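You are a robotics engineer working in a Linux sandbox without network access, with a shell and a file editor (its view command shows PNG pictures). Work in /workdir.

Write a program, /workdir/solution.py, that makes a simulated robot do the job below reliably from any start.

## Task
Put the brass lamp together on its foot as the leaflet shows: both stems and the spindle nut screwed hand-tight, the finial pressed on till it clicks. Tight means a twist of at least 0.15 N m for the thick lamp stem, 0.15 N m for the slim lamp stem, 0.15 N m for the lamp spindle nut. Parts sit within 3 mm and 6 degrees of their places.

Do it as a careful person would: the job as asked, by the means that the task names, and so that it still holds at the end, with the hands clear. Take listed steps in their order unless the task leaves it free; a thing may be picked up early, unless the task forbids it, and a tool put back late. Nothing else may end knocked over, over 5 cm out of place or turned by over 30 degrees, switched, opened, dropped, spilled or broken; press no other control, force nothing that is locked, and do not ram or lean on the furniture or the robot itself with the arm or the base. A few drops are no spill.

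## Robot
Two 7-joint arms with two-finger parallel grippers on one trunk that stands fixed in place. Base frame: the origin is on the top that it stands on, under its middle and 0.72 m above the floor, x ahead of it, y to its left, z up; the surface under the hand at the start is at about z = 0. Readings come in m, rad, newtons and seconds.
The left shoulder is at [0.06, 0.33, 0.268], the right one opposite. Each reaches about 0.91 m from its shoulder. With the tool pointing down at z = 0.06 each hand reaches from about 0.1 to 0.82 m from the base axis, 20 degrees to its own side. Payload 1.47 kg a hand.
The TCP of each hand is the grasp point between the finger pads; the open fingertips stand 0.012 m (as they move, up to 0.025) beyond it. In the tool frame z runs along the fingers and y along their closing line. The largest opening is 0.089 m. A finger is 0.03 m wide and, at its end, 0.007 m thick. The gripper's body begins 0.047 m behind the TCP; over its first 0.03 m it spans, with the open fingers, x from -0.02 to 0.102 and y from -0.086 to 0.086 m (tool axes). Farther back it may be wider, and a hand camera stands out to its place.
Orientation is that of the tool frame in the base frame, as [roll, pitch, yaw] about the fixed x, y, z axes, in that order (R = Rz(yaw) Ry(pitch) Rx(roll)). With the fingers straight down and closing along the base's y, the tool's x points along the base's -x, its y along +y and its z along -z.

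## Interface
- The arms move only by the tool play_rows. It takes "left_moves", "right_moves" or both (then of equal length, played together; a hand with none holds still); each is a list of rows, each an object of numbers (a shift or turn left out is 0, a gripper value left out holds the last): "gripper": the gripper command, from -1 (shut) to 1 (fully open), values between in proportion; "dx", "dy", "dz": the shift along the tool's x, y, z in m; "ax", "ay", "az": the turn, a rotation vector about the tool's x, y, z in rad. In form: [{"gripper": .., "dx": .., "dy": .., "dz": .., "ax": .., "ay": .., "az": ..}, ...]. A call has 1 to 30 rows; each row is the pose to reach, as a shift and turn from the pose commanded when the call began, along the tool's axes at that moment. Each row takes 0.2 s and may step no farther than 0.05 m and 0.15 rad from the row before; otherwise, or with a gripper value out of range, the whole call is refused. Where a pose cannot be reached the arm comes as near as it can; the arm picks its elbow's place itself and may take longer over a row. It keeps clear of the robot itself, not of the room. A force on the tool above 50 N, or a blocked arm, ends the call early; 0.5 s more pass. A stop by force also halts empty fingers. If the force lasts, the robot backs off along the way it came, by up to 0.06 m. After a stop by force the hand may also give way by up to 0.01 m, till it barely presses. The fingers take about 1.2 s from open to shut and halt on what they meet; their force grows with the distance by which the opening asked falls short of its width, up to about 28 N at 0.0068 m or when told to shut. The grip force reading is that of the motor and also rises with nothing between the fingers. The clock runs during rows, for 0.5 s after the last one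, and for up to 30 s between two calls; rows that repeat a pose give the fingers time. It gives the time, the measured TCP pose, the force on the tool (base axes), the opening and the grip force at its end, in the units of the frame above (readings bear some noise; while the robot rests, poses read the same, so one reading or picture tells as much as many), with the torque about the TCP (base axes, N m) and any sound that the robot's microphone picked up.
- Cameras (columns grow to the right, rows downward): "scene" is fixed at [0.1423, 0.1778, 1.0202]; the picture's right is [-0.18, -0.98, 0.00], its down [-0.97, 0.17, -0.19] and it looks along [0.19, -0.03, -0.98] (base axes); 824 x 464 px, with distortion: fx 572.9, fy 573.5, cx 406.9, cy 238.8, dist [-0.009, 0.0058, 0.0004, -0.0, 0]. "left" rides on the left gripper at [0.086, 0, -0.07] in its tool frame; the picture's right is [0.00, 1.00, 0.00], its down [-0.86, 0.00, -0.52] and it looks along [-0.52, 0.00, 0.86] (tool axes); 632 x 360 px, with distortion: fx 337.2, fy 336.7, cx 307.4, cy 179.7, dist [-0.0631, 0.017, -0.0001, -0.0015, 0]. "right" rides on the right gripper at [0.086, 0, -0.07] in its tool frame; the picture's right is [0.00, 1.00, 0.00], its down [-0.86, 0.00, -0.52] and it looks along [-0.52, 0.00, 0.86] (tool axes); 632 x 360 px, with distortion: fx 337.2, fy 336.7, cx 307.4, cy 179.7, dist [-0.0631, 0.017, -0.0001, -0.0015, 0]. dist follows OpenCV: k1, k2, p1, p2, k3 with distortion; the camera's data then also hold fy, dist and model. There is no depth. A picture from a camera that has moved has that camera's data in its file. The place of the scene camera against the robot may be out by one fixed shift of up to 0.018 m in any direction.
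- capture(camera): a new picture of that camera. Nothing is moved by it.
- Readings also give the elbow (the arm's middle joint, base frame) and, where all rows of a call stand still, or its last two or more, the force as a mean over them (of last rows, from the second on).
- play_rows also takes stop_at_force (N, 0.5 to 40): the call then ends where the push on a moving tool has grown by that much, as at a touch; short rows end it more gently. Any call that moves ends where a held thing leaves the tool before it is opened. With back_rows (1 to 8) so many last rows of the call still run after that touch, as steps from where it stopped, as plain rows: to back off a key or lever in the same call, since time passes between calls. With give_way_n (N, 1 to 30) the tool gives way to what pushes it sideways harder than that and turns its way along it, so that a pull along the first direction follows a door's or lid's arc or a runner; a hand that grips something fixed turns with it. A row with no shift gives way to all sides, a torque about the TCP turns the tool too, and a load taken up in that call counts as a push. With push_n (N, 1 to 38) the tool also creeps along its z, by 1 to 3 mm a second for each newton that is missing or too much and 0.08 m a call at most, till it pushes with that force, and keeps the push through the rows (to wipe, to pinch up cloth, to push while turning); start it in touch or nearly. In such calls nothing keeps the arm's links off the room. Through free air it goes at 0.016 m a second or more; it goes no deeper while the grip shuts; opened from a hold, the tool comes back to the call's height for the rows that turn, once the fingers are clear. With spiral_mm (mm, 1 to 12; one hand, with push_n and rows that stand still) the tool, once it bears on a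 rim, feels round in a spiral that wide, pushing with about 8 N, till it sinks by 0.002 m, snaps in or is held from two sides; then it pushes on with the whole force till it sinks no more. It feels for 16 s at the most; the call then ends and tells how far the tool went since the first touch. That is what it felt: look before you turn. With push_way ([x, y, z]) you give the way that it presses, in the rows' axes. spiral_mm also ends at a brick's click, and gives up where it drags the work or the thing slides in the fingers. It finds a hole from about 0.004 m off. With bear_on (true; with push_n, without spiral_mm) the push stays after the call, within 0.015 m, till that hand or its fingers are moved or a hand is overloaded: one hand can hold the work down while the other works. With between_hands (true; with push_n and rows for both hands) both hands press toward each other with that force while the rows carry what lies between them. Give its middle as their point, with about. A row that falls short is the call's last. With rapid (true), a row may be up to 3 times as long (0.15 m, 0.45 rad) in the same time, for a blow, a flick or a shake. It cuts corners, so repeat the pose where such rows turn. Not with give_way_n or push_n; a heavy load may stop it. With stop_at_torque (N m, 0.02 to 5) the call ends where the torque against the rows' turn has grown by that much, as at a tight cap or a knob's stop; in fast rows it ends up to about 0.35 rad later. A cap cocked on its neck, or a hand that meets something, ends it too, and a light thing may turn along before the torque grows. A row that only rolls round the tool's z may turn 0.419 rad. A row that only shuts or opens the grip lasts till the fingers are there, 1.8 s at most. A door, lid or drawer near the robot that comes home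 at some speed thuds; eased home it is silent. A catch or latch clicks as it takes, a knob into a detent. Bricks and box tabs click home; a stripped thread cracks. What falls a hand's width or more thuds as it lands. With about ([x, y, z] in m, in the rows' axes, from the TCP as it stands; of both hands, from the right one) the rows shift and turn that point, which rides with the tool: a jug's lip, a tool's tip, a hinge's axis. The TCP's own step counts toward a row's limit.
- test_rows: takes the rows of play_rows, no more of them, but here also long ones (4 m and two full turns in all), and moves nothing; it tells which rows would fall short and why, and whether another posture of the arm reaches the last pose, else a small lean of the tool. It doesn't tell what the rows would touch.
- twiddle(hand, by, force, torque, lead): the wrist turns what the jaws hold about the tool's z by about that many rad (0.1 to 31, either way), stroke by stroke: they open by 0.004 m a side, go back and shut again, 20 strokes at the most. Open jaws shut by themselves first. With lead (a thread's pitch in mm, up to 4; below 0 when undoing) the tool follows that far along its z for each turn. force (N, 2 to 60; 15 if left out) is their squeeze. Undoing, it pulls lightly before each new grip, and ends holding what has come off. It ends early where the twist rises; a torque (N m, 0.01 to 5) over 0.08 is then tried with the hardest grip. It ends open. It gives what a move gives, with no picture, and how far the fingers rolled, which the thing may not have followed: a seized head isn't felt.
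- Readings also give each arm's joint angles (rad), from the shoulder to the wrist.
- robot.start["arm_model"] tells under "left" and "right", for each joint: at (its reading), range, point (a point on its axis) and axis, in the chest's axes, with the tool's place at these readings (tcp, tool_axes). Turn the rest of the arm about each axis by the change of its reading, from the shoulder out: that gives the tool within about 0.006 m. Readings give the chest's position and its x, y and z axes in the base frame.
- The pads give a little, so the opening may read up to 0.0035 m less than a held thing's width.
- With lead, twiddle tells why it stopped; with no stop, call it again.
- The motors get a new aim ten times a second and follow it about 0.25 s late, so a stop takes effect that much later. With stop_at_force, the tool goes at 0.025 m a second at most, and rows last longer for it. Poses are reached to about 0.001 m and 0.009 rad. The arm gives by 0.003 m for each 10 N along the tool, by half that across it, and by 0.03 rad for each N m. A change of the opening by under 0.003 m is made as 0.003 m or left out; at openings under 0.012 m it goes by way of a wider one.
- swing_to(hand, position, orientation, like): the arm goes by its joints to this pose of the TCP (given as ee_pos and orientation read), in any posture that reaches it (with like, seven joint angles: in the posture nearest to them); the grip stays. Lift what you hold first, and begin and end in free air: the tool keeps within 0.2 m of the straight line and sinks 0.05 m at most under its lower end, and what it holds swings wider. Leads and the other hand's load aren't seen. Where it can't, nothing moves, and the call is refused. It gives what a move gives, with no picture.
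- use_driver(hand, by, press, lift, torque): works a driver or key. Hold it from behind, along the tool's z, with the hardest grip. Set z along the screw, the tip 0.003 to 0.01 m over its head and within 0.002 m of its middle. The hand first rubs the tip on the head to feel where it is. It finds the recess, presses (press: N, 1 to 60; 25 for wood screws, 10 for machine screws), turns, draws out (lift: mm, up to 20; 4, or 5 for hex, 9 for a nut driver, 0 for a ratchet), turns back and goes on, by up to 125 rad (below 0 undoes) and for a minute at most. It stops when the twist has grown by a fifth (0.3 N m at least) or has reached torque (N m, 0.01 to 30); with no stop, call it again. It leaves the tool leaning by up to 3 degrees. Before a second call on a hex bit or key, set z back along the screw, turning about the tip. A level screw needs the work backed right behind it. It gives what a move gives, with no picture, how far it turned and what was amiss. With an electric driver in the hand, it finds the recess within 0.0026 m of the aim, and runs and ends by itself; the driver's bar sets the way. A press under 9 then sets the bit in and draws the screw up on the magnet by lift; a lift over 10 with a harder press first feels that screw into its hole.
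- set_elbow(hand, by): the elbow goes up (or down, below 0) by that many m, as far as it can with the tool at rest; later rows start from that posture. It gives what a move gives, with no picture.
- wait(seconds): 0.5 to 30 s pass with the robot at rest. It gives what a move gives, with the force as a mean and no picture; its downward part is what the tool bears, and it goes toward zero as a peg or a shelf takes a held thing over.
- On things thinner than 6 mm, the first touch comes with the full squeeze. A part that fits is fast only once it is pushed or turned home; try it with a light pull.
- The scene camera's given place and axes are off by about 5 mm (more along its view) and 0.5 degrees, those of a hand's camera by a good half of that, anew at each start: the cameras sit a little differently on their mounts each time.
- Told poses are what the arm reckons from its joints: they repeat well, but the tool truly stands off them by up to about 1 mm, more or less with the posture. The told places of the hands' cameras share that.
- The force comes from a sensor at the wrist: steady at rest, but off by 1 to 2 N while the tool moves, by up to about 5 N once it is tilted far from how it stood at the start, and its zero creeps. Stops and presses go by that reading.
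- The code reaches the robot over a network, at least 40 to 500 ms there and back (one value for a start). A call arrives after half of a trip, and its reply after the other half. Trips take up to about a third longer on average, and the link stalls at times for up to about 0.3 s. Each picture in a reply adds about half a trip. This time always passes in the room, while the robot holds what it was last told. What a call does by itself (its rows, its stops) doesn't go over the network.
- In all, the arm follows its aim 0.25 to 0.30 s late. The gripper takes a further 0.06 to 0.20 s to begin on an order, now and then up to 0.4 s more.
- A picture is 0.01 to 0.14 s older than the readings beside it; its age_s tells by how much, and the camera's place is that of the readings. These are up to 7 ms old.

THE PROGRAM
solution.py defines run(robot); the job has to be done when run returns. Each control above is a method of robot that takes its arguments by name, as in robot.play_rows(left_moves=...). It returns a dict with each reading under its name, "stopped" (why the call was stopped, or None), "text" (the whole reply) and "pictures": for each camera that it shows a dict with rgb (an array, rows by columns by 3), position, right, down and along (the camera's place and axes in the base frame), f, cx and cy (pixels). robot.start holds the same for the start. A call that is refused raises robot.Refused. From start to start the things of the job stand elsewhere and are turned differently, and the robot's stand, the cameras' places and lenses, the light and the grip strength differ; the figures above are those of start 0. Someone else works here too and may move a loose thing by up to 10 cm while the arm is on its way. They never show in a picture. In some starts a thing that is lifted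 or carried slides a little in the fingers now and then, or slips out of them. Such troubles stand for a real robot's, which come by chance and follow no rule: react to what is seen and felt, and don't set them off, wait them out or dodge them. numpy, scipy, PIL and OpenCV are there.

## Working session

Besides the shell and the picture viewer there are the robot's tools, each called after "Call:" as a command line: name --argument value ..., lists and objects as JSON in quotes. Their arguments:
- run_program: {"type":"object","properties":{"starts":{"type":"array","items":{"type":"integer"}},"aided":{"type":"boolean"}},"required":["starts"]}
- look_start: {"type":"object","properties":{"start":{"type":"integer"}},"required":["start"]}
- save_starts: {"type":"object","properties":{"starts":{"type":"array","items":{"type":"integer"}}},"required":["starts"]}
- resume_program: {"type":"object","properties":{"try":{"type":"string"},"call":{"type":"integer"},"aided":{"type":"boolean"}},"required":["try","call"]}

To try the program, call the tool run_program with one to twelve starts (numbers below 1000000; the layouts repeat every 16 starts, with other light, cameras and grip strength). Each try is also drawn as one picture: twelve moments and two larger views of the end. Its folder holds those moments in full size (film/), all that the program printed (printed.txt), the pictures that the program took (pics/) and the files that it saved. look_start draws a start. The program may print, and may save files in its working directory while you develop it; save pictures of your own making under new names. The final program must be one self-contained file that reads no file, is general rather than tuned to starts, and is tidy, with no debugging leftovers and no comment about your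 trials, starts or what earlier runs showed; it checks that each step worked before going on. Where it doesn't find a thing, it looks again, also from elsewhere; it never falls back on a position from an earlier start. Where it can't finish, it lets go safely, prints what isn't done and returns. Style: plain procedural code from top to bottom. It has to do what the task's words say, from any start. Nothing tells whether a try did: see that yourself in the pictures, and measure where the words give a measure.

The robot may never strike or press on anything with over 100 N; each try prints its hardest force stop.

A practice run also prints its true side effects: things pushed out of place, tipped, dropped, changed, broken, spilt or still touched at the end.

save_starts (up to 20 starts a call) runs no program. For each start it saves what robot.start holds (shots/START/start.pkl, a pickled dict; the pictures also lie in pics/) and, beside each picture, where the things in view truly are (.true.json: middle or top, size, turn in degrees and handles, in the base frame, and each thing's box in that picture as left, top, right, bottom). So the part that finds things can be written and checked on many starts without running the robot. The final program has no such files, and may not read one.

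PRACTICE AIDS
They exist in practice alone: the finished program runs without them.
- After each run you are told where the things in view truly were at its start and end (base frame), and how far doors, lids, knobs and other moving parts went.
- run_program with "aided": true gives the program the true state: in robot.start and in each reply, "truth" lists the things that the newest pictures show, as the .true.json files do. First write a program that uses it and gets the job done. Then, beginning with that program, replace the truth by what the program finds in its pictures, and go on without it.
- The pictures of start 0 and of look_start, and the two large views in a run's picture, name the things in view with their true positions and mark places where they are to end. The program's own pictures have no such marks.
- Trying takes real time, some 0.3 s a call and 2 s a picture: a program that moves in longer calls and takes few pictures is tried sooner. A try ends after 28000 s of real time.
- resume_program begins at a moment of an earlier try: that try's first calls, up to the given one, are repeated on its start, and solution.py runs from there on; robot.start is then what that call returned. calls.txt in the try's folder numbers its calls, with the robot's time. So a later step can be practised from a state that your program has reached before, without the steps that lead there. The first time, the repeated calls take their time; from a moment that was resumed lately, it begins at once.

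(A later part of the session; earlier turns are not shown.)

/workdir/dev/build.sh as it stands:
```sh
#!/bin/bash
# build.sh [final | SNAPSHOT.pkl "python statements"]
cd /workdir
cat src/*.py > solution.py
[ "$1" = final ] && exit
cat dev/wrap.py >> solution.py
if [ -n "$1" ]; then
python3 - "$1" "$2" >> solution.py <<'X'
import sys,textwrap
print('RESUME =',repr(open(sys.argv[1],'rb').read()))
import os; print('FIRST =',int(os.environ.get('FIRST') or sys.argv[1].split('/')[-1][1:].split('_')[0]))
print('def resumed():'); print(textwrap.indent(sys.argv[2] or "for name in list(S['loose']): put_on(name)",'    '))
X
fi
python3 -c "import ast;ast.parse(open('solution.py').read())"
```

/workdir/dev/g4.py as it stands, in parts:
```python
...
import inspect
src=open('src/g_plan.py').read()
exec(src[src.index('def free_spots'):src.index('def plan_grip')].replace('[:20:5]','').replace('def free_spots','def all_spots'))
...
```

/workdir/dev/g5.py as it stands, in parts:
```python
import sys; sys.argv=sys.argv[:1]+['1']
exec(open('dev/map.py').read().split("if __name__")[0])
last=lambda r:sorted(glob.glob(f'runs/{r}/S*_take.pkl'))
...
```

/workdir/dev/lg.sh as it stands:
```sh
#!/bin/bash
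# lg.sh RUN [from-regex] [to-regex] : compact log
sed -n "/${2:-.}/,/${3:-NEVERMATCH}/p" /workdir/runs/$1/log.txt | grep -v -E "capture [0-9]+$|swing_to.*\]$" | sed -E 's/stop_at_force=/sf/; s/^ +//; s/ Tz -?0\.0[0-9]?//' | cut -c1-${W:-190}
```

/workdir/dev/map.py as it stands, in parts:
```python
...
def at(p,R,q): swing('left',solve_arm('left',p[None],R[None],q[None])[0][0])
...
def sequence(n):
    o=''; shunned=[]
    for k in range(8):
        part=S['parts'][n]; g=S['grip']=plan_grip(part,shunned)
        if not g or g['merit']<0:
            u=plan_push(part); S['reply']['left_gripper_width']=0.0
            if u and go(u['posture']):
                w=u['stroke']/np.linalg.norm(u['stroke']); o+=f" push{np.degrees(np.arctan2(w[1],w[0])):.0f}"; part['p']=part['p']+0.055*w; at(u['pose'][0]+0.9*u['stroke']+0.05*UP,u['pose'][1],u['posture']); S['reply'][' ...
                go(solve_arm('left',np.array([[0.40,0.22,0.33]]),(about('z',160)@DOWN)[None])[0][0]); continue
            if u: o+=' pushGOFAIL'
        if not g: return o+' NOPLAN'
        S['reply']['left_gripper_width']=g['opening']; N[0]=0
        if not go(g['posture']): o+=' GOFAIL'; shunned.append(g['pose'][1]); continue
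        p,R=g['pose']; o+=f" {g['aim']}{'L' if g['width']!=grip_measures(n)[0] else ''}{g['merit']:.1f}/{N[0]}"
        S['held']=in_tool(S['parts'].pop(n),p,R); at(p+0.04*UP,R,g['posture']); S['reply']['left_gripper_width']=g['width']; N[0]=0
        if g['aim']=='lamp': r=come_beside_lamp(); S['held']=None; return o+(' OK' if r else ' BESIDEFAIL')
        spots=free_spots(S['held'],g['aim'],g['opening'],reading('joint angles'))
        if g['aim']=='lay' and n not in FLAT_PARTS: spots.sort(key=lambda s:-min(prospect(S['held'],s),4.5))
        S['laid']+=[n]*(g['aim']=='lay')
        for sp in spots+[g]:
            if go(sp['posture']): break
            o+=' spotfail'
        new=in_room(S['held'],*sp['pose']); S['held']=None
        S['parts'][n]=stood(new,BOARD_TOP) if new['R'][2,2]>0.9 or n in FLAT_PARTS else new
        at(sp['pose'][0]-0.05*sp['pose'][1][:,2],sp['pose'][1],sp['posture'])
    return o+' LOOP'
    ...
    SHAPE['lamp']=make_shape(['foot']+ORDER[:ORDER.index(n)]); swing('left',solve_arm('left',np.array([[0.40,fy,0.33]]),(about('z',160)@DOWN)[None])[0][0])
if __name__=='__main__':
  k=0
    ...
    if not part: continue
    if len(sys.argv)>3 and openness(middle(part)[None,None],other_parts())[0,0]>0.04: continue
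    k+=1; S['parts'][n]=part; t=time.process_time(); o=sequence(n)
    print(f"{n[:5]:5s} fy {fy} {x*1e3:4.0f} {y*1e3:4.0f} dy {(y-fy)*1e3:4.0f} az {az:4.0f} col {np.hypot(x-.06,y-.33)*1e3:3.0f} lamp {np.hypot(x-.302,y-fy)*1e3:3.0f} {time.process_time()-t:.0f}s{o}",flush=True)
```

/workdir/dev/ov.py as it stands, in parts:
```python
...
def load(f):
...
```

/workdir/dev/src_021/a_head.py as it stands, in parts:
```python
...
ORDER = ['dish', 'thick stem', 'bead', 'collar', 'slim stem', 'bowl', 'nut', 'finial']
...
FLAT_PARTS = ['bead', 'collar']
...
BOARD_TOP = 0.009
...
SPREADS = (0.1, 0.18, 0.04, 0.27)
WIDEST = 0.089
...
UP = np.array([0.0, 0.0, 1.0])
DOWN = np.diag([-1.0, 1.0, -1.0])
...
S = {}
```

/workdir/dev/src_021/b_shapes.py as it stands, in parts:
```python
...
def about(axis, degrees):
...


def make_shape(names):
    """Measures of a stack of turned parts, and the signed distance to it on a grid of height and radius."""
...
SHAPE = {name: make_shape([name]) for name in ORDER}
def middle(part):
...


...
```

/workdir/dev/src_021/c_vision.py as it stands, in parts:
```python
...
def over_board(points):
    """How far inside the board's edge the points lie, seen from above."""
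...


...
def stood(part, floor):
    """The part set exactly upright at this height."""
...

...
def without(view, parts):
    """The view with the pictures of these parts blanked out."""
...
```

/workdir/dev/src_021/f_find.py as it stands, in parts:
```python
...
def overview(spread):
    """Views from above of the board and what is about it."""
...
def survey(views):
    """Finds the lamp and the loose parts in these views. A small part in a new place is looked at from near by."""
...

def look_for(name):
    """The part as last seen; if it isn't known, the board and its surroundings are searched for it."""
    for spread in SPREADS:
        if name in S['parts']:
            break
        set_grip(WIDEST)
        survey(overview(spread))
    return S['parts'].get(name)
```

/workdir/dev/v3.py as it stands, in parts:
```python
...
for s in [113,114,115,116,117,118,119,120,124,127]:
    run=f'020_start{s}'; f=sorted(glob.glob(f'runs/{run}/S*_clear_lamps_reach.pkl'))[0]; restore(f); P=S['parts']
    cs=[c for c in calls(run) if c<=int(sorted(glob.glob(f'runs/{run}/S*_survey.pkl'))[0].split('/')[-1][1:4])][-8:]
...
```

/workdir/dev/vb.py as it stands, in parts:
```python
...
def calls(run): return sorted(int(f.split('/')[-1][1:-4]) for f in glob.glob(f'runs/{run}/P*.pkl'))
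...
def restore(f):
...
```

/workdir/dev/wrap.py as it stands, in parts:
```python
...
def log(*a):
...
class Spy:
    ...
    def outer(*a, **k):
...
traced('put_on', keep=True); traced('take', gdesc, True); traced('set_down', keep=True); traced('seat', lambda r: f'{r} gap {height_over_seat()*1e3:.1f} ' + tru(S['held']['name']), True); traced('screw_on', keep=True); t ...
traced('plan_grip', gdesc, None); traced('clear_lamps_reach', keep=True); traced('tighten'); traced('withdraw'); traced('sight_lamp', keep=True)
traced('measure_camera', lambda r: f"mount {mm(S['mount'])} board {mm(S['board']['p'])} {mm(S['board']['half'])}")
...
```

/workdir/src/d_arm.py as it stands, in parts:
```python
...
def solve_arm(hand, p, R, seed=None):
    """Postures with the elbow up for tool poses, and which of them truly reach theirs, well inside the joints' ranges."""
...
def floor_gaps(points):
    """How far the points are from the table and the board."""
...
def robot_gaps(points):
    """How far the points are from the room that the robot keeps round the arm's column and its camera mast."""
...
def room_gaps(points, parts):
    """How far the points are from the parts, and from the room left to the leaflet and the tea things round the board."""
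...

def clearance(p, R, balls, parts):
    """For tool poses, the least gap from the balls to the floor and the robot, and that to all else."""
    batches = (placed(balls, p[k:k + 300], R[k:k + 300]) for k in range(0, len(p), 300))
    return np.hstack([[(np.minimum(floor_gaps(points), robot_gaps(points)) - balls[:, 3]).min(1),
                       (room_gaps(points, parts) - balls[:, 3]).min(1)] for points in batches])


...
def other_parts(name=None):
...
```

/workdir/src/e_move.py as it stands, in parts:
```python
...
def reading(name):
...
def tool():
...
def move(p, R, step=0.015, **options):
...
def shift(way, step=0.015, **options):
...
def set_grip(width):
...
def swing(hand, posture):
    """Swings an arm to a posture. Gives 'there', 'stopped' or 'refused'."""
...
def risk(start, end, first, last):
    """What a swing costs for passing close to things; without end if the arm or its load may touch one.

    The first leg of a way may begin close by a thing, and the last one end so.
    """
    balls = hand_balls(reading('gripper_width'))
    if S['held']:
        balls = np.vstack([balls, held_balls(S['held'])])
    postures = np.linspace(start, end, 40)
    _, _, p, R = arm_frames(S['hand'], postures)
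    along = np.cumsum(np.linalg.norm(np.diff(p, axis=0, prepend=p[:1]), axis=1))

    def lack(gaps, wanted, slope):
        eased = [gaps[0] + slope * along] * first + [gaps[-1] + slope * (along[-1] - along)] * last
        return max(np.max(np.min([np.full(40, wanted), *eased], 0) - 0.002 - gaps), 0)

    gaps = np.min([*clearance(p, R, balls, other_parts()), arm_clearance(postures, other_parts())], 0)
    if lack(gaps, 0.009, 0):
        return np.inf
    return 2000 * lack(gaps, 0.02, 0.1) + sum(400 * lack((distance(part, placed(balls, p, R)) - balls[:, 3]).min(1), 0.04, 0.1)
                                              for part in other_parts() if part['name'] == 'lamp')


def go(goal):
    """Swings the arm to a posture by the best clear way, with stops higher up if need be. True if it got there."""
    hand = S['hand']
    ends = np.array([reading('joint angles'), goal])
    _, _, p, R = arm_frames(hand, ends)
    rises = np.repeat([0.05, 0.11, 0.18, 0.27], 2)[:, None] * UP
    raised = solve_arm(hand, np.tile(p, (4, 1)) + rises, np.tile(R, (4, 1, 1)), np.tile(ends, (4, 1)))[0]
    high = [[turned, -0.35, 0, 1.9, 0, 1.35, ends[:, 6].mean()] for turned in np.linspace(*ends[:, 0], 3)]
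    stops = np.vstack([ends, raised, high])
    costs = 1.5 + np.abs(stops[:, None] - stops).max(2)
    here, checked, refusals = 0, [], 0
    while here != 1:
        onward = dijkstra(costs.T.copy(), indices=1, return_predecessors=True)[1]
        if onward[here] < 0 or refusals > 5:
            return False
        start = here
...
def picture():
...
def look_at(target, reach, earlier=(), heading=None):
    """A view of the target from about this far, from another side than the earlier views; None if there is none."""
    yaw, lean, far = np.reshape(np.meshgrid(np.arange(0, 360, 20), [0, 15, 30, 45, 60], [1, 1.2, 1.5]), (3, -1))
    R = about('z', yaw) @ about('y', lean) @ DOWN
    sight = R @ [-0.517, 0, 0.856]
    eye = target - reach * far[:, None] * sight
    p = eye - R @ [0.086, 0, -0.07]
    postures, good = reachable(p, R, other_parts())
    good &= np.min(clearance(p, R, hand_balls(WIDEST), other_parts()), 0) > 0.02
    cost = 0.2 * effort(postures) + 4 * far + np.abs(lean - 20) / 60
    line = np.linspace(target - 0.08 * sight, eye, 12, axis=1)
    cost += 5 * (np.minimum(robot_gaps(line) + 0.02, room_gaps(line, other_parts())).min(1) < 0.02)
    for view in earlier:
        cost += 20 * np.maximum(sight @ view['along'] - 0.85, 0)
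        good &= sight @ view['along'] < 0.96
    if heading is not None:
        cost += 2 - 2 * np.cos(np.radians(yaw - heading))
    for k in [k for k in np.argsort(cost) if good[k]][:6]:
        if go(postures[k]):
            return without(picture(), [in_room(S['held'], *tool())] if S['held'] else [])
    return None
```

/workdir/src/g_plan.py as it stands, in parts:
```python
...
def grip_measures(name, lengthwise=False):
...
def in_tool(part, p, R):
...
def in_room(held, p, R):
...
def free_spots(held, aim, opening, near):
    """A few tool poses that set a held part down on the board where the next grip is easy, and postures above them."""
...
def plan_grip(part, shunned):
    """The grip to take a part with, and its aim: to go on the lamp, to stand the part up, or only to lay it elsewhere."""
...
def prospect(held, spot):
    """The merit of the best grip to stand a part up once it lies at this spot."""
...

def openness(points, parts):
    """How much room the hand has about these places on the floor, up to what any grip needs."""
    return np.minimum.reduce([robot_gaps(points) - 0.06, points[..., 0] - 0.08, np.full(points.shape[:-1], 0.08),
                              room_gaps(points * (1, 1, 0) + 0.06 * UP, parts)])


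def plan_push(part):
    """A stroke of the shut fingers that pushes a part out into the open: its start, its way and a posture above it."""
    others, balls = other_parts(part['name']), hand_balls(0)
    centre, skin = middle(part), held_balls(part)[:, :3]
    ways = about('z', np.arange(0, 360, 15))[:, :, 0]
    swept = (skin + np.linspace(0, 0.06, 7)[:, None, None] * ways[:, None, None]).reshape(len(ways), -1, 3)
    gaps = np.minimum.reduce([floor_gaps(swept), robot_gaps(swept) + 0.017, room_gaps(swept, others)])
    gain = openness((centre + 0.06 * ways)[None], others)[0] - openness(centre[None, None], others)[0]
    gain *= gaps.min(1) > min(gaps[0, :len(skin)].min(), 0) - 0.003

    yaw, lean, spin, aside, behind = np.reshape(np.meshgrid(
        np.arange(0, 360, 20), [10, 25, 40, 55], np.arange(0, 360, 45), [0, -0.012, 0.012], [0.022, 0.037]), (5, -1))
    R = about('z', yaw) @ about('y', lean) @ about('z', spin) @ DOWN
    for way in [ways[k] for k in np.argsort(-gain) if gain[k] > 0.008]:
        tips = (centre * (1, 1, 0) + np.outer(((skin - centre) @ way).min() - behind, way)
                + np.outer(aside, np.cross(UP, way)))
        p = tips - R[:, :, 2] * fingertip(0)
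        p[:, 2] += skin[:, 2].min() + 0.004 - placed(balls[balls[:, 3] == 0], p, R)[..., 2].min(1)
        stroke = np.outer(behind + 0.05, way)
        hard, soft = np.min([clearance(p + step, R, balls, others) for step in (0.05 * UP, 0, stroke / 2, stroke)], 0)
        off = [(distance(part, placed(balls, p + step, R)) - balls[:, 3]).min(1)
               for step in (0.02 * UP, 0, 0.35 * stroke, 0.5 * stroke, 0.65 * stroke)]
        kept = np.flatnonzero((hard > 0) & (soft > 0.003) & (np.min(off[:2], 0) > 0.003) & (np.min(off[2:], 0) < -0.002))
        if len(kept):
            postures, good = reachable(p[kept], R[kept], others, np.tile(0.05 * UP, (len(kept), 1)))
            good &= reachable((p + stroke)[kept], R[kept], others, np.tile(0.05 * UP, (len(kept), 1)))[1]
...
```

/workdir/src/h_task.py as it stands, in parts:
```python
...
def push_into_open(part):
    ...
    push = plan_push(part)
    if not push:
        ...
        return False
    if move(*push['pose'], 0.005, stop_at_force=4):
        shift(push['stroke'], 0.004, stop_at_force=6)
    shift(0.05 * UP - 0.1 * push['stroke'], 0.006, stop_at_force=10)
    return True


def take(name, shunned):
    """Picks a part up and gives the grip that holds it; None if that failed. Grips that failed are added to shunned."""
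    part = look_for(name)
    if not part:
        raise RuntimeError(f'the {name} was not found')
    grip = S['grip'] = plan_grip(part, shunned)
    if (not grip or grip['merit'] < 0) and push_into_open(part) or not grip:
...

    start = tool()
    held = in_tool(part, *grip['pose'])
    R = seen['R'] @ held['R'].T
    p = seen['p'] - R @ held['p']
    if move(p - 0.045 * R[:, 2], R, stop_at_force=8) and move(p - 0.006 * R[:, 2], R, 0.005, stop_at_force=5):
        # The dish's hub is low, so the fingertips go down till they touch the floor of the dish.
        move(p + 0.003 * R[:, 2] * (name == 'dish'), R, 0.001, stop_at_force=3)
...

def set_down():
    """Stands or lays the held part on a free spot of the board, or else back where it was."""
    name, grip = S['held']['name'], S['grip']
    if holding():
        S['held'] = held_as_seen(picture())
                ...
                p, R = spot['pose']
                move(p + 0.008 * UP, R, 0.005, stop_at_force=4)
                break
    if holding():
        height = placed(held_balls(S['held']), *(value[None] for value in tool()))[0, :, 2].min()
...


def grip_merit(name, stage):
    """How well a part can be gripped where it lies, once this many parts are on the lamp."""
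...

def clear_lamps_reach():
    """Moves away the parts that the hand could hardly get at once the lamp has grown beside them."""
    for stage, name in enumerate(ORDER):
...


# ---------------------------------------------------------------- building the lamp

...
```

```bash
cd /workdir && python3 - <<'E'
p='src/d_arm.py'; s=open(p).read()
s=s.replace('''def clearance(p, R, balls, parts):
    """For tool poses, the least gap from the balls to the floor and the robot, and that to all else."""''','''def clearance(p, R, balls, parts, slack=0):
    """For tool poses, the least gap from the balls to the floor and the robot (plus slack), and that to all else."""''')
s=s.replace("[[(np.minimum(floor_gaps(points), robot_gaps(points)) - balls","[[(np.minimum(floor_gaps(points), robot_gaps(points) + slack) - balls")
open(p,'w').write(s)

p='src/e_move.py'; s=open(p).read()
s=s.replace("gaps = np.min([*clearance(p, R, balls, other_parts()), arm_clearance","gaps = np.min([*clearance(p, R, balls, other_parts(), 0.012), arm_clearance")
s=s.replace('''    rises = np.repeat([0.05, 0.11, 0.18, 0.27], 2)[:, None] * UP
    raised = solve_arm(hand, np.tile(p, (4, 1)) + rises, np.tile(R, (4, 1, 1)), np.tile(ends, (4, 1)))[0]
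''','''    clear = np.vstack([p + rise * UP - back * R[:, :, 2]
                       for rise, back in ((0.05, 0), (0.11, 0), (0.18, 0), (0.27, 0), (0.03, 0.06), (0.13, 0.08))])
    raised = solve_arm(hand, clear, np.tile(R, (6, 1, 1)), np.tile(ends, (6, 1)))[0]
''')
open(p,'w').write(s)

p='src/g_plan.py'; s=open(p).read()
a=s.index('def openness'); b=s.index('def plan_push')
s=s[:a]+'''def crowding(places, parts):
    """By how much the hand lacks room at these places on the floor."""
    above = (places * (1, 1, 0) + 0.06 * UP)[None]
    rooms = [robot_gaps(above) - 0.14, 0.5 * (above[..., 0] - 0.16), room_gaps(above, parts) - 0.08]
    return -np.minimum(rooms, 0).sum(0)[0]


'''+s[b:]
s=s.replace("gain = openness((centre + 0.06 * ways)[None], others)[0] - openness(centre[None, None], others)[0]","gain = crowding(centre[None], others) - crowding(centre + 0.07 * ways, others)")
s=s.replace("np.linspace(0, 0.06, 7)","np.linspace(0, 0.07, 8)").replace("np.outer(behind + 0.05, way)","np.outer(behind + 0.055, way)")
open(p,'w').write(s)

p='src/h_task.py'; s=open(p).read()
s=s.replace('''    if move(*push['pose'], 0.005, stop_at_force=4):
        shift(push['stroke'], 0.004, stop_at_force=6)
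    shift(0.05 * UP - 0.1 * push['stroke'], 0.006, stop_at_force=10)
''','''    start = tool()
    if move(*push['pose'], 0.005, stop_at_force=4):
        shift(push['stroke'], 0.004, stop_at_force=6)
        move(*push['pose'], 0.008, stop_at_force=10)
    move(*start, 0.008, stop_at_force=10)
''')
open(p,'w').write(s)
p='dev/map.py'; s=open(p).read()
s=s.replace("at(u['pose'][0]+0.9*u['stroke']+0.05*UP,u['pose'][1],u['posture']); S['reply']['left_gripper_width']=0.089\n                go(solve_arm('left',np.array([[0.40,0.22,0.33]]),(about('z',160)@DOWN)[None])[0][0]); continue",
"S['reply']['left_gripper_width']=0.089; del S['parts'][n]\n                o+='' if go(solve_arm('left',np.array([[0.44,0.32,0.33]]),(about('z',160)@DOWN)[None])[0][0]) else ' STUCK'; S['parts'][n]=part; continue")
s=s.replace("0.055*w","0.06*w").replace("openness(middle(part)[None,None],other_parts())[0,0]>0.04","(crowding(middle(part)[None],other_parts())[0]<0.04 or x<0.07)")
open(p,'w').write(s)
E
python3 dev/g5.py | sed -n '1p;6p'
export OMP_NUM_THREADS=1 OPENBLAS_NUM_THREADS=1; (timeout 480 python3 dev/map.py 3 90 hard > pics/map1.txt 2>&1 &) ; timeout 480 python3 dev/map.py 4 90 hard > pics/map2.txt 2>&1; cat pics/map[12].txt | wc -l; cat pics/map[12].txt | grep -c "OK$"; cat pics/map[12].txt | grep -c "push.*OK$"; cat pics/map[12].txt | grep -E -v "OK$" | sort -k4 -n | cut -c1-130; grep -h STUCK pics/map[12].txt | cut -c1-130
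```

```text
runs/021_start142/S333_take.pkl [ 20 212  13] az 124 tilt 103  push-45 lay3.9/2 stand4.9/2 lamp5.7/2 OK 6s
runs/021_start132/S185_take.pkl [125 295  13] az 62 tilt 90  push60 push-90 push-90 layL-5.0/2 stand4.9/1 lamp5.7/2 OK 6s
166
146
25
bowl  fy 0.175   79  176 dy    1 az   76 col 155 lamp 223 0s push-30 NOPLAN
slim  fy 0.175   91  265 dy   90 az -148 col  72 lamp 230 2s NOPLAN
bowl  fy 0.325   94  209 dy -116 az  112 col 126 lamp 238 1s push-30 NOPLAN
bowl  fy 0.175   96  124 dy  -51 az  -71 col 209 lamp 213 0s push30 NOPLAN
bowl  fy 0.325  100  466 dy  141 az   36 col 142 lamp 247 2s push90 NOPLAN
colla fy 0.225  107  422 dy  197 az   32 col 103 lamp 277 2s NOPLAN
bowl  fy 0.325  109  193 dy -132 az    3 col 146 lamp 234 1s push-75 NOPLAN
colla fy 0.175  111  444 dy  269 az  130 col 125 lamp 330 2s NOPLAN
colla fy 0.175  113  432 dy  257 az -164 col 115 lamp 318 2s NOPLAN
slim  fy 0.175  116  393 dy  218 az  -65 col  85 lamp 287 1s NOPLAN
nut   fy 0.225  117  444 dy  219 az   12 col 127 lamp 286 2s NOPLAN
bowl  fy 0.225  118  151 dy  -74 az  105 col 188 lamp 198 0s NOPLAN
colla fy 0.225  123  407 dy  182 az   18 col  99 lamp 255 1s NOPLAN
nut   fy 0.225  131  403 dy  178 az   57 col 102 lamp 247 1s NOPLAN
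finia fy 0.325  133  589 dy  264 az   64 col 269 lamp 314 35s lay2.6/2 spotfail spotfail spotfail spotfail spotfail lay1.7/1 spotf
slim  fy 0.225  137  384 dy  159 az  -65 col  94 lamp 229 1s push90 NOPLAN
nut   fy 0.225  143  298 dy   73 az -121 col  89 lamp 175 2s push75 NOPLAN
bowl  fy 0.225  181  203 dy  -22 az  -58 col 175 lamp 123 0s push-90 NOPLAN
nut   fy 0.175  212  204 dy   29 az  -50 col 198 lamp  95 28s lay2.8/3 spotfail spotfail spotfail spotfail spotfail lay1.8/1 spotf
thick fy 0.225  216  464 dy  239 az  -15 col 206 lamp 254 0s NOPLAN
bowl  fy 0.325  207  284 dy  -41 az   -9 col 154 lamp 103 1s push-75 STUCK push-60 lamp5.8/1 OK
nut   fy 0.175  212  204 dy   29 az  -50 col 198 lamp  95 28s lay2.8/3 spotfail spotfail spotfail spotfail spotfail lay1.8/1 spotf
slim  fy 0.225  218  274 dy   49 az  143 col 168 lamp  97 6s push45 STUCK lay4.1/1 stand4.8/1 lamp5.7/2 OK
bowl  fy 0.175  178  226 dy   51 az    5 col 157 lamp 135 1s push-90 STUCK push-75 lamp5.7/2 OK
```

```bash
cd /workdir && python3 - <<'E'
p='src/e_move.py'; s=open(p).read()
s=s.replace("    if lack(gaps, 0.009, 0):","    if lack(gaps, min(0.06 * along[-1], 0.009), 0):")
s=s.replace('''        if go(postures[k]):
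            return without(picture(), [in_room(S['held'], *tool())] if S['held'] else [])
''','''        if go(postures[k]):
            if reading('gripper_width') < WIDEST - 0.004:
                set_grip(WIDEST)
            return picture()
''')
open(p,'w').write(s)
p='src/f_find.py'; s=open(p).read()
s=s.replace("        set_grip(WIDEST)\n        survey(overview(spread))","        survey(overview(spread))")
open(p,'w').write(s)
E
grep -n "look_at\|overview(" src/*.py
```

```text
src/e_move.py:148:def look_at(target, reach, earlier=(), heading=None):
src/f_find.py:5:def overview(spread):
src/f_find.py:11:        views.append(look_at(board['p'] + board['R'] @ offset, 0.42, heading=heading))
src/f_find.py:38:        views = overview(spread)
src/f_find.py:82:                close += filter(None, [look_at(middle(part), 0.19, close)])
src/f_find.py:94:        survey(overview(spread))
src/h_task.py:167:    find_lamp(overview(SPREADS[0]))
src/h_task.py:282:        views += filter(None, [look_at(middle(S['parts']['lamp']), 0.33, views)])
```

```bash
cd /workdir && python3 - <<'E'
p='src/e_move.py'; s=open(p).read()
s=s.replace('''            if reading('gripper_width') < WIDEST - 0.004:
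                set_grip(WIDEST)
            return picture()
''','''            if S['held']:
                return without(picture(), [in_room(S['held'], *tool())])
            if reading('gripper_width') < WIDEST - 0.004:
                set_grip(WIDEST)
            return picture()
''')
open(p,'w').write(s)

p='src/h_task.py'; s=open(p).read()
a=s.index('def clear_lamps_reach'); b=s.index('# ---------------------------------------------------------------- building')
s=s[:a]+'''def at_risk(part):
    """True if a part may get out of the hand's reach: by rolling up to the arm's base, or as the lamp grows beside it."""
    name, centre = part['name'], middle(part)
    if abs(part['R'][2, 2]) < 0.7 and over_board(centre) > -0.003 and robot_gaps(centre) < 0.07:
        return grip_merit(name, 0) > 2
    if np.linalg.norm((centre - S['parts']['lamp']['p'])[:2]) > 0.22:
        return False
    later = grip_merit(name, ORDER.index(name))
    return later < 2 and grip_merit(name, 0) > later + 1


def secure_parts():
    """Moves the parts that are at risk, those nearest to the arm's base first."""
    for name in sorted(ORDER, key=lambda name: robot_gaps(look_for(name)['p'])):
        shunned = []
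        for _ in range(3):
            if not at_risk(look_for(name)):
                break
            if take(name, shunned):
                set_down()


'''+s[b:]
s=s.replace("        clear_lamps_reach()\n","        secure_parts()\n")
s=s.replace('''    part = look_for(name)
    if not part:
        raise RuntimeError(f'the {name} was not found')
    grip = S['grip']''','''    part = look_for(name)
    grip = S['grip']''')
open(p,'w').write(s)

p='src/f_find.py'; s=open(p).read()
a=s.index('def look_for')
s=s[:a]+'''def look_for(name):
    """The part as last seen; if it isn't known, the board and its surroundings are searched for it."""
    for spread in SPREADS:
        if name not in S['parts']:
            survey(overview(spread))
    if name not in S['parts']:
        raise RuntimeError(f'the {name} was not found')
    return S['parts'][name]
'''
open(p,'w').write(s)
E
sed -i 's/clear_lamps_reach/secure_parts/' dev/wrap.py
cat > dev/whole.py <<'E'
# whole.py RUN... : the pick sequence of a whole try, offline, from its first survey
import sys; RUNS=sys.argv[1:]; sys.argv=sys.argv[:1]+['1']
exec(open('dev/map.py').read().split("if __name__")[0])
def one(n):
    g=S['grip']=plan_grip(S['parts'][n],[]); S['reply']['left_gripper_width']=g['opening']; N[0]=0
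    if not go(g['posture']): return ' GOFAIL'
    p,R=g['pose']; o=f" [{n[:4]} {g['aim']}{'L' if g['width']!=grip_measures(n)[0] else ''}{g['merit']:.1f}"
    S['held']=in_tool(S['parts'].pop(n),p,R); at(p+0.04*UP,R,g['posture']); S['reply']['left_gripper_width']=g['width']
    aim='lay' if g['aim']=='lay' else 'stand'
    spots=free_spots(S['held'],aim,g['opening'],reading('joint angles'))
    if aim=='lay' and n not in FLAT_PARTS: spots.sort(key=lambda s:-min(prospect(S['held'],s),4.5))
    S['laid']+=[n]*(aim=='lay')
    for sp in spots+[g]:
        if go(sp['posture']): break
        o+=' spotfail'
    new=in_room(S['held'],*sp['pose']); S['held']=None
    S['parts'][n]=stood(new,BOARD_TOP) if new['R'][2,2]>0.9 or n in FLAT_PARTS else new
    at(sp['pose'][0]-0.05*sp['pose'][1][:,2],sp['pose'][1],sp['posture']); return o+f" ->{np.int32(middle(new)[:2]*1e3)}]"
for run in RUNS:
    f=glob.glob(f'runs/{run}/S*_clear_lamps_reach.pkl')+glob.glob(f'runs/{run}/S*_secure_parts.pkl')
    restore(f[0]); S['laid']=[]; o=''; t=time.process_time()
    if len(S['parts'])<9: print(run,'incomplete'); continue
    for n in sorted(ORDER,key=lambda n:robot_gaps(S['parts'][n]['p'])):
        for _ in range(3):
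            if not at_risk(S['parts'][n]): break
            o+=one(n)
    for i,n in enumerate(ORDER):
        SHAPE['lamp']=make_shape(['foot']+ORDER[:i]); r=sequence(n); S['parts'].pop(n,None)
        if not re.fullmatch(r'( stand[45]\.\d/\d)? lamp5\.\d/\d OK',r): o+=f' |{n[:4]}{r}'
        R=about('z',170)@DOWN; swing('left',solve_arm('left',(S['parts']['lamp']['p']+UP*(0.12+SHAPE['lamp']['height']))[None],R[None])[0][0])
    print(run[-3:],f'L{int(run[-3:])%16}',f'{time.process_time()-t:.0f}s',re.sub(r' lamp5\.\d/\d OK','',o),flush=True)
E
export OMP_NUM_THREADS=1 OPENBLAS_NUM_THREADS=1; (python3 dev/whole.py 021_start{128,129,131,132,133,135,136,137} > pics/w1.txt 2>&1 &); python3 dev/whole.py 021_start{139,140,141,142} 020_start{114,118,127,124} > pics/w2.txt 2>&1; sleep 20; cat pics/w[12].txt | cut -c1-260; ls -d runs/020*
```

```text
128 L0 19s  [nut layL2.9 ->[467 200]] |fini lay2.4/1 stand5.0/1
129 L1 16s  |slim lay3.9/1 stand5.1/1 |fini lay3.7/1 stand4.9/2
131 L3 10s  [nut stand4.2 ->[440 174]]
132 L4 16s  [slim stand4.2 ->[416 150]] |nut layL3.6/2 stand4.8/1 |fini lay4.0/1 stand4.9/1
133 L5 18s  |thic push180 stand3.0/1 |nut lay4.1/2 stand4.9/1
135 L7 11s  |thic stand3.7/1 |bead lay4.0/2 |slim lay4.1/1 stand5.0/1
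136 L8 20s  |nut layL2.1/2 stand4.8/1 |fini push-120 lay3.6/1 stand4.9/1
137 L9 19s  |slim lay4.0/2 stand5.0/1 |nut lay4.0/2 stand4.8/1
139 L11 18s  |slim lay3.8/1 stand5.1/2 |nut lay4.1/2 stand4.7/1
140 L12 13s  |fini lay3.2/1 stand4.9/2
141 L13 18s  |thic lay3.7/1 stand5.1/1 |slim lay4.1/2 stand5.0/1
142 L14 17s  [nut layL2.6 ->[419 174]] |slim lay4.1/1 stand5.1/1
114 L2 12s  |fini stand3.6/2
118 L6 18s  |nut lay3.9/2 stand4.9/2 |fini lay4.1/2 stand5.1/1
127 L15 17s  |slim lay3.9/2 stand5.0/1 |nut lay4.1/2 stand4.7/2
020_start124 incomplete
runs/020_start112
runs/020_start113
runs/020_start114
runs/020_start115
runs/020_start116
runs/020_start117
runs/020_start118
runs/020_start119
runs/020_start120
runs/020_start124
runs/020_start126
runs/020_start127
```

```bash
cd /workdir && cat > dev/foot.py <<'E'
exec(open('dev/vb.py').read())
for run in sorted(glob.glob(f'runs/{sys.argv[1]}_*')):
    run=run[5:]; last=None; o=''
    stage={int(m[1]):m[0] for m in re.findall(r'> put_on (\w+).*\n(?:.*\n)*? *(\d+) ',open(f'runs/{run}/log.txt').read())}
    for c in calls(run):
        t=[x for x in pickle.load(open(f'runs/{run}/P{c:03d}.pkl','rb'))[2] or [] if 'lamp foot' in x['name']]
        if t:
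            p=np.array(t[0]['centre'][:2])*1000
            if last is not None and np.abs(p-last[1]).max()>1.5: o+=f" {stage[max(k for k in stage if k<=last[0])]}({last[0]}-{c}) {np.int32(np.round(p-last[1]))}"
            last=(c,p)
    print(run[-3:],o)
E
python3 dev/foot.py 021; W=170 dev/lg.sh 021_start135 "put_on finial" | sed -n '/> seat/,$p' | head -70
```

```text
128  nut(313-351) [1 2]
129  thick(102-125) [0 2] nut(384-414) [-2  1]
131  nut(309-339) [-3  1]
132 
133  thick(100-122) [-2 -1] nut(371-407) [ 1 -2]
135  dish(69-82) [-3  3] thick(110-129) [-2  0]
136  thick(102-130) [-2 -2] slim(216-248) [-1  2] nut(343-376) [-2  0]
137 
139 
140 
141  thick(140-163) [3 0] nut(348-378) [-2 -1]
142 
> seat
421 t1153 7xdx-1.9,dy99,dz-0.57 sf15 [295.7 330.6 276.4] F 0.0 -1.0 -1.6 w26.2/26.3 h33.9
422 t1155 4xdy0.46,dz20 sf4 [294.8 329.4 256.2] F -0.1 -1.0 -1.4 w26.2/26.3 h13.7
423 t1157 22xdy-1,dz22 sf3 [296.0 329.7 251.1] F -0.5 -0.9 0.1 w25.8/26.6 h8.6 STOP 9: force
424 t1161 1x push_n=8 spiral_mm=4 [293.9 329.7 242.5] F -0.2 -1.1 0.3 w25.8/25.9 h0.0 the left tool went since the first touch: [-0.0024, 0.0001, -0.0086] STOP 1: it sank
425 t1162 1xdz-0.76 [293.9 329.7 243.0] F 0.1 -0.9 -1.5 w25.8/26.5 h0.5
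< seat True gap 0.5 truth [295.0 329.0 238.0] tilt 1
> press_on
426 t1164 1xgripper-0.1 [294.0 329.8 243.1] F -0.2 -0.9 -0.4 w39.5/0.0 h0.6
427 t1165 3xdz-21 [294.0 329.6 264.1] F -0.1 -0.9 -0.7 w39.5/0.1 h21.6
428 t1166 1xgripper-1 [294.1 329.6 263.9] F -0.2 -0.9 -0.6 w17.9/27.4 h21.4
429 t1167 1xdz1 [294.1 329.6 263.9] F -0.1 -0.7 -0.7 w17.9/28.1 h21.4
430 t1168 1xdz1 [294.2 329.5 263.8] F -0.3 -0.8 1.8 w17.9/27.4 h21.3
431 t1169 1xdz1 [294.3 329.5 263.8] F -1.3 -0.6 3.9 w17.9/28.2 h21.3
432 t1170 1xdz1 [294.4 329.5 263.8] F -2.3 -0.8 5.9 w17.9/27.1 h21.3
433 t1171 1xdz1 [294.2 329.7 263.8] F -1.5 -2.1 7.3 w17.9/27.8 h21.3
434 t1172 1xdz1 [294.0 329.6 263.8] F -0.6 -0.8 8.6 w17.9/28.1 h21.3
435 t1173 1xdz1 [294.2 329.7 263.7] F -2.4 -2.2 10.8 w17.9/27.7 h21.2
436 t1174 1xdy0.32,dz1 [294.2 329.6 263.7] F -2.2 -0.8 12.5 w17.9/27.6 h21.2
437 t1175 1xdz1 [294.2 329.5 263.7] F -2.8 -0.5 14.0 w17.9/28.0 h21.2
438 t1176 1xdx-0.33,dz0.99 [294.3 329.4 263.7] F -3.6 -0.5 16.0 w17.9/28.0 h21.2
439 t1177 1xdx-0.42,dz0.99 [294.2 329.6 263.7] F -2.9 -1.9 17.2 w17.9/28.1 h21.2
440 t1178 1xdy0.32,dz0.99 [294.0 329.4 263.6] F -1.9 -0.5 18.4 w17.9/27.7 h21.1
441 t1179 1xdz0.99 [294.0 329.2 263.6] F -2.4 -0.4 20.0 w17.9/28.1 h21.1
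442 t1180 1xdx-0.3,dz0.99 [294.1 329.2 263.6] F -3.1 -0.1 22.1 w17.9/27.2 h21.1
443 t1181 1xdx-0.4,dz0.99 [293.9 329.4 263.5] F -2.5 -1.6 23.3 w17.9/27.4 h21.0
444 t1182 1xdz0.99 [293.9 329.5 263.5] F -3.0 -1.8 24.9 w17.9/28.3 h21.0
445 t1183 1xdy0.33,dz0.99 [293.6 329.7 262.7] F -1.8 0.2 25.3 w17.9/27.5 h20.2 heard: snap
446 t1184 4xdz-10 [293.1 330.0 262.8] F 6.1 -2.2 6.0 w17.9/27.5 h20.3
447 t1185 1xdx0.82,dy-0.36,dz-2.7 [292.7 329.4 262.9] F 5.8 -0.7 1.4 w17.9/27.6 h20.4
448 t1186 1xdx0.63,dy-0.47,dz-0.82 [293.2 329.9 262.8] F 4.7 0.0 1.4 w17.9/27.3 h20.3
449 t1187 1xdx0.46,dy-0.46,dz-0.83 [293.3 329.9 262.8] F 4.1 0.0 -0.2 w17.9/28.4 h20.3
< press_on True
450 t1189 1xgripper-0.1 [293.5 329.8 262.8] F 0.0 -0.8 -0.8 w39.9/0.0 h-23.7
451 t1191 5xdz-64 [291.1 329.6 326.1] F -0.2 -0.9 -0.6 w39.9/0.0
< put_on None
like check_lamp 0.72 lamp mid [296.7 329.4 134.2] az 0 tilt 0.0 truth [294.0 329.0 34.0] tilt 0
> withdraw
< withdraw None
```

```bash
cd /workdir && python3 - <<'E'
p='src/h_task.py'; s=open(p).read()
s=s.replace('''def set_down():
    """Stands or lays the held part on a free spot of the board, or else back where it was."""
    name, grip = S['held']['name'], S['grip']
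''','''def set_down(shunned):
    """Stands or lays the held part on a free spot of the board; or else puts it back, and shuns the grip."""
    name, grip = S['held']['name'], S['grip']
''')
s=s.replace('''                move(p + 0.008 * UP, R, 0.005, stop_at_force=4)
''','''                move(p + 0.008 * UP, R, 0.005, stop_at_force=4)
                shunned += [R] * (spot is grip)
''')
s=s.replace("        set_down()\n    if S['board']","        set_down([])\n    if S['board']").replace("set_down()","set_down(shunned)")
open(p,'w').write(s)
E
grep -n "set_down" src/h_task.py; cat dev/wrap.py | grep -n "traced(" | cut -c1-150; sed -i "s/traced('plan_grip', gdesc, None);/traced('plan_grip', gdesc, None); traced('push_into_open', keep=True); traced('plan_push', lambda r, *a: r and mm(r['stroke']), None);/" dev/wrap.py; dev/build.sh final; python3 dev/lint.py | tail -3; dev/build.sh
```

```text
84:def set_down(shunned):
139:                set_down(shunned)
270:            set_down(shunned)
274:            set_down(shunned)
300:        set_down([])
44:def traced(name, show=lambda r, *a: r, keep=False):
61:traced('put_on', keep=True); traced('take', gdesc, True); traced('set_down', keep=True); traced('seat', lambda r: f'{r} gap {height_over_seat()*1e3
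62:traced('plan_grip', gdesc, None); traced('secure_parts', keep=True); traced('tighten'); traced('withdraw'); traced('sight_lamp', keep=True)
63:traced('measure_camera', lambda r: f"mount {mm(S['mount'])} board {mm(S['board']['p'])} {mm(S['board']['half'])}")
64:traced('survey', lambda r, *a: ''.join(f"\n      {desc(p)} {tru(n)}" for n, p in S['parts'].items()), True)
65:traced('held_as_seen', lambda r, *a: hdesc(S['held']) + ' -> ' + hdesc(r), None)
unused good come_beside_lamp
unused globals {'run'}
long [460, 476, 491, 524, 641, 828, 956, 972, 1004, 1132, 1317]
```

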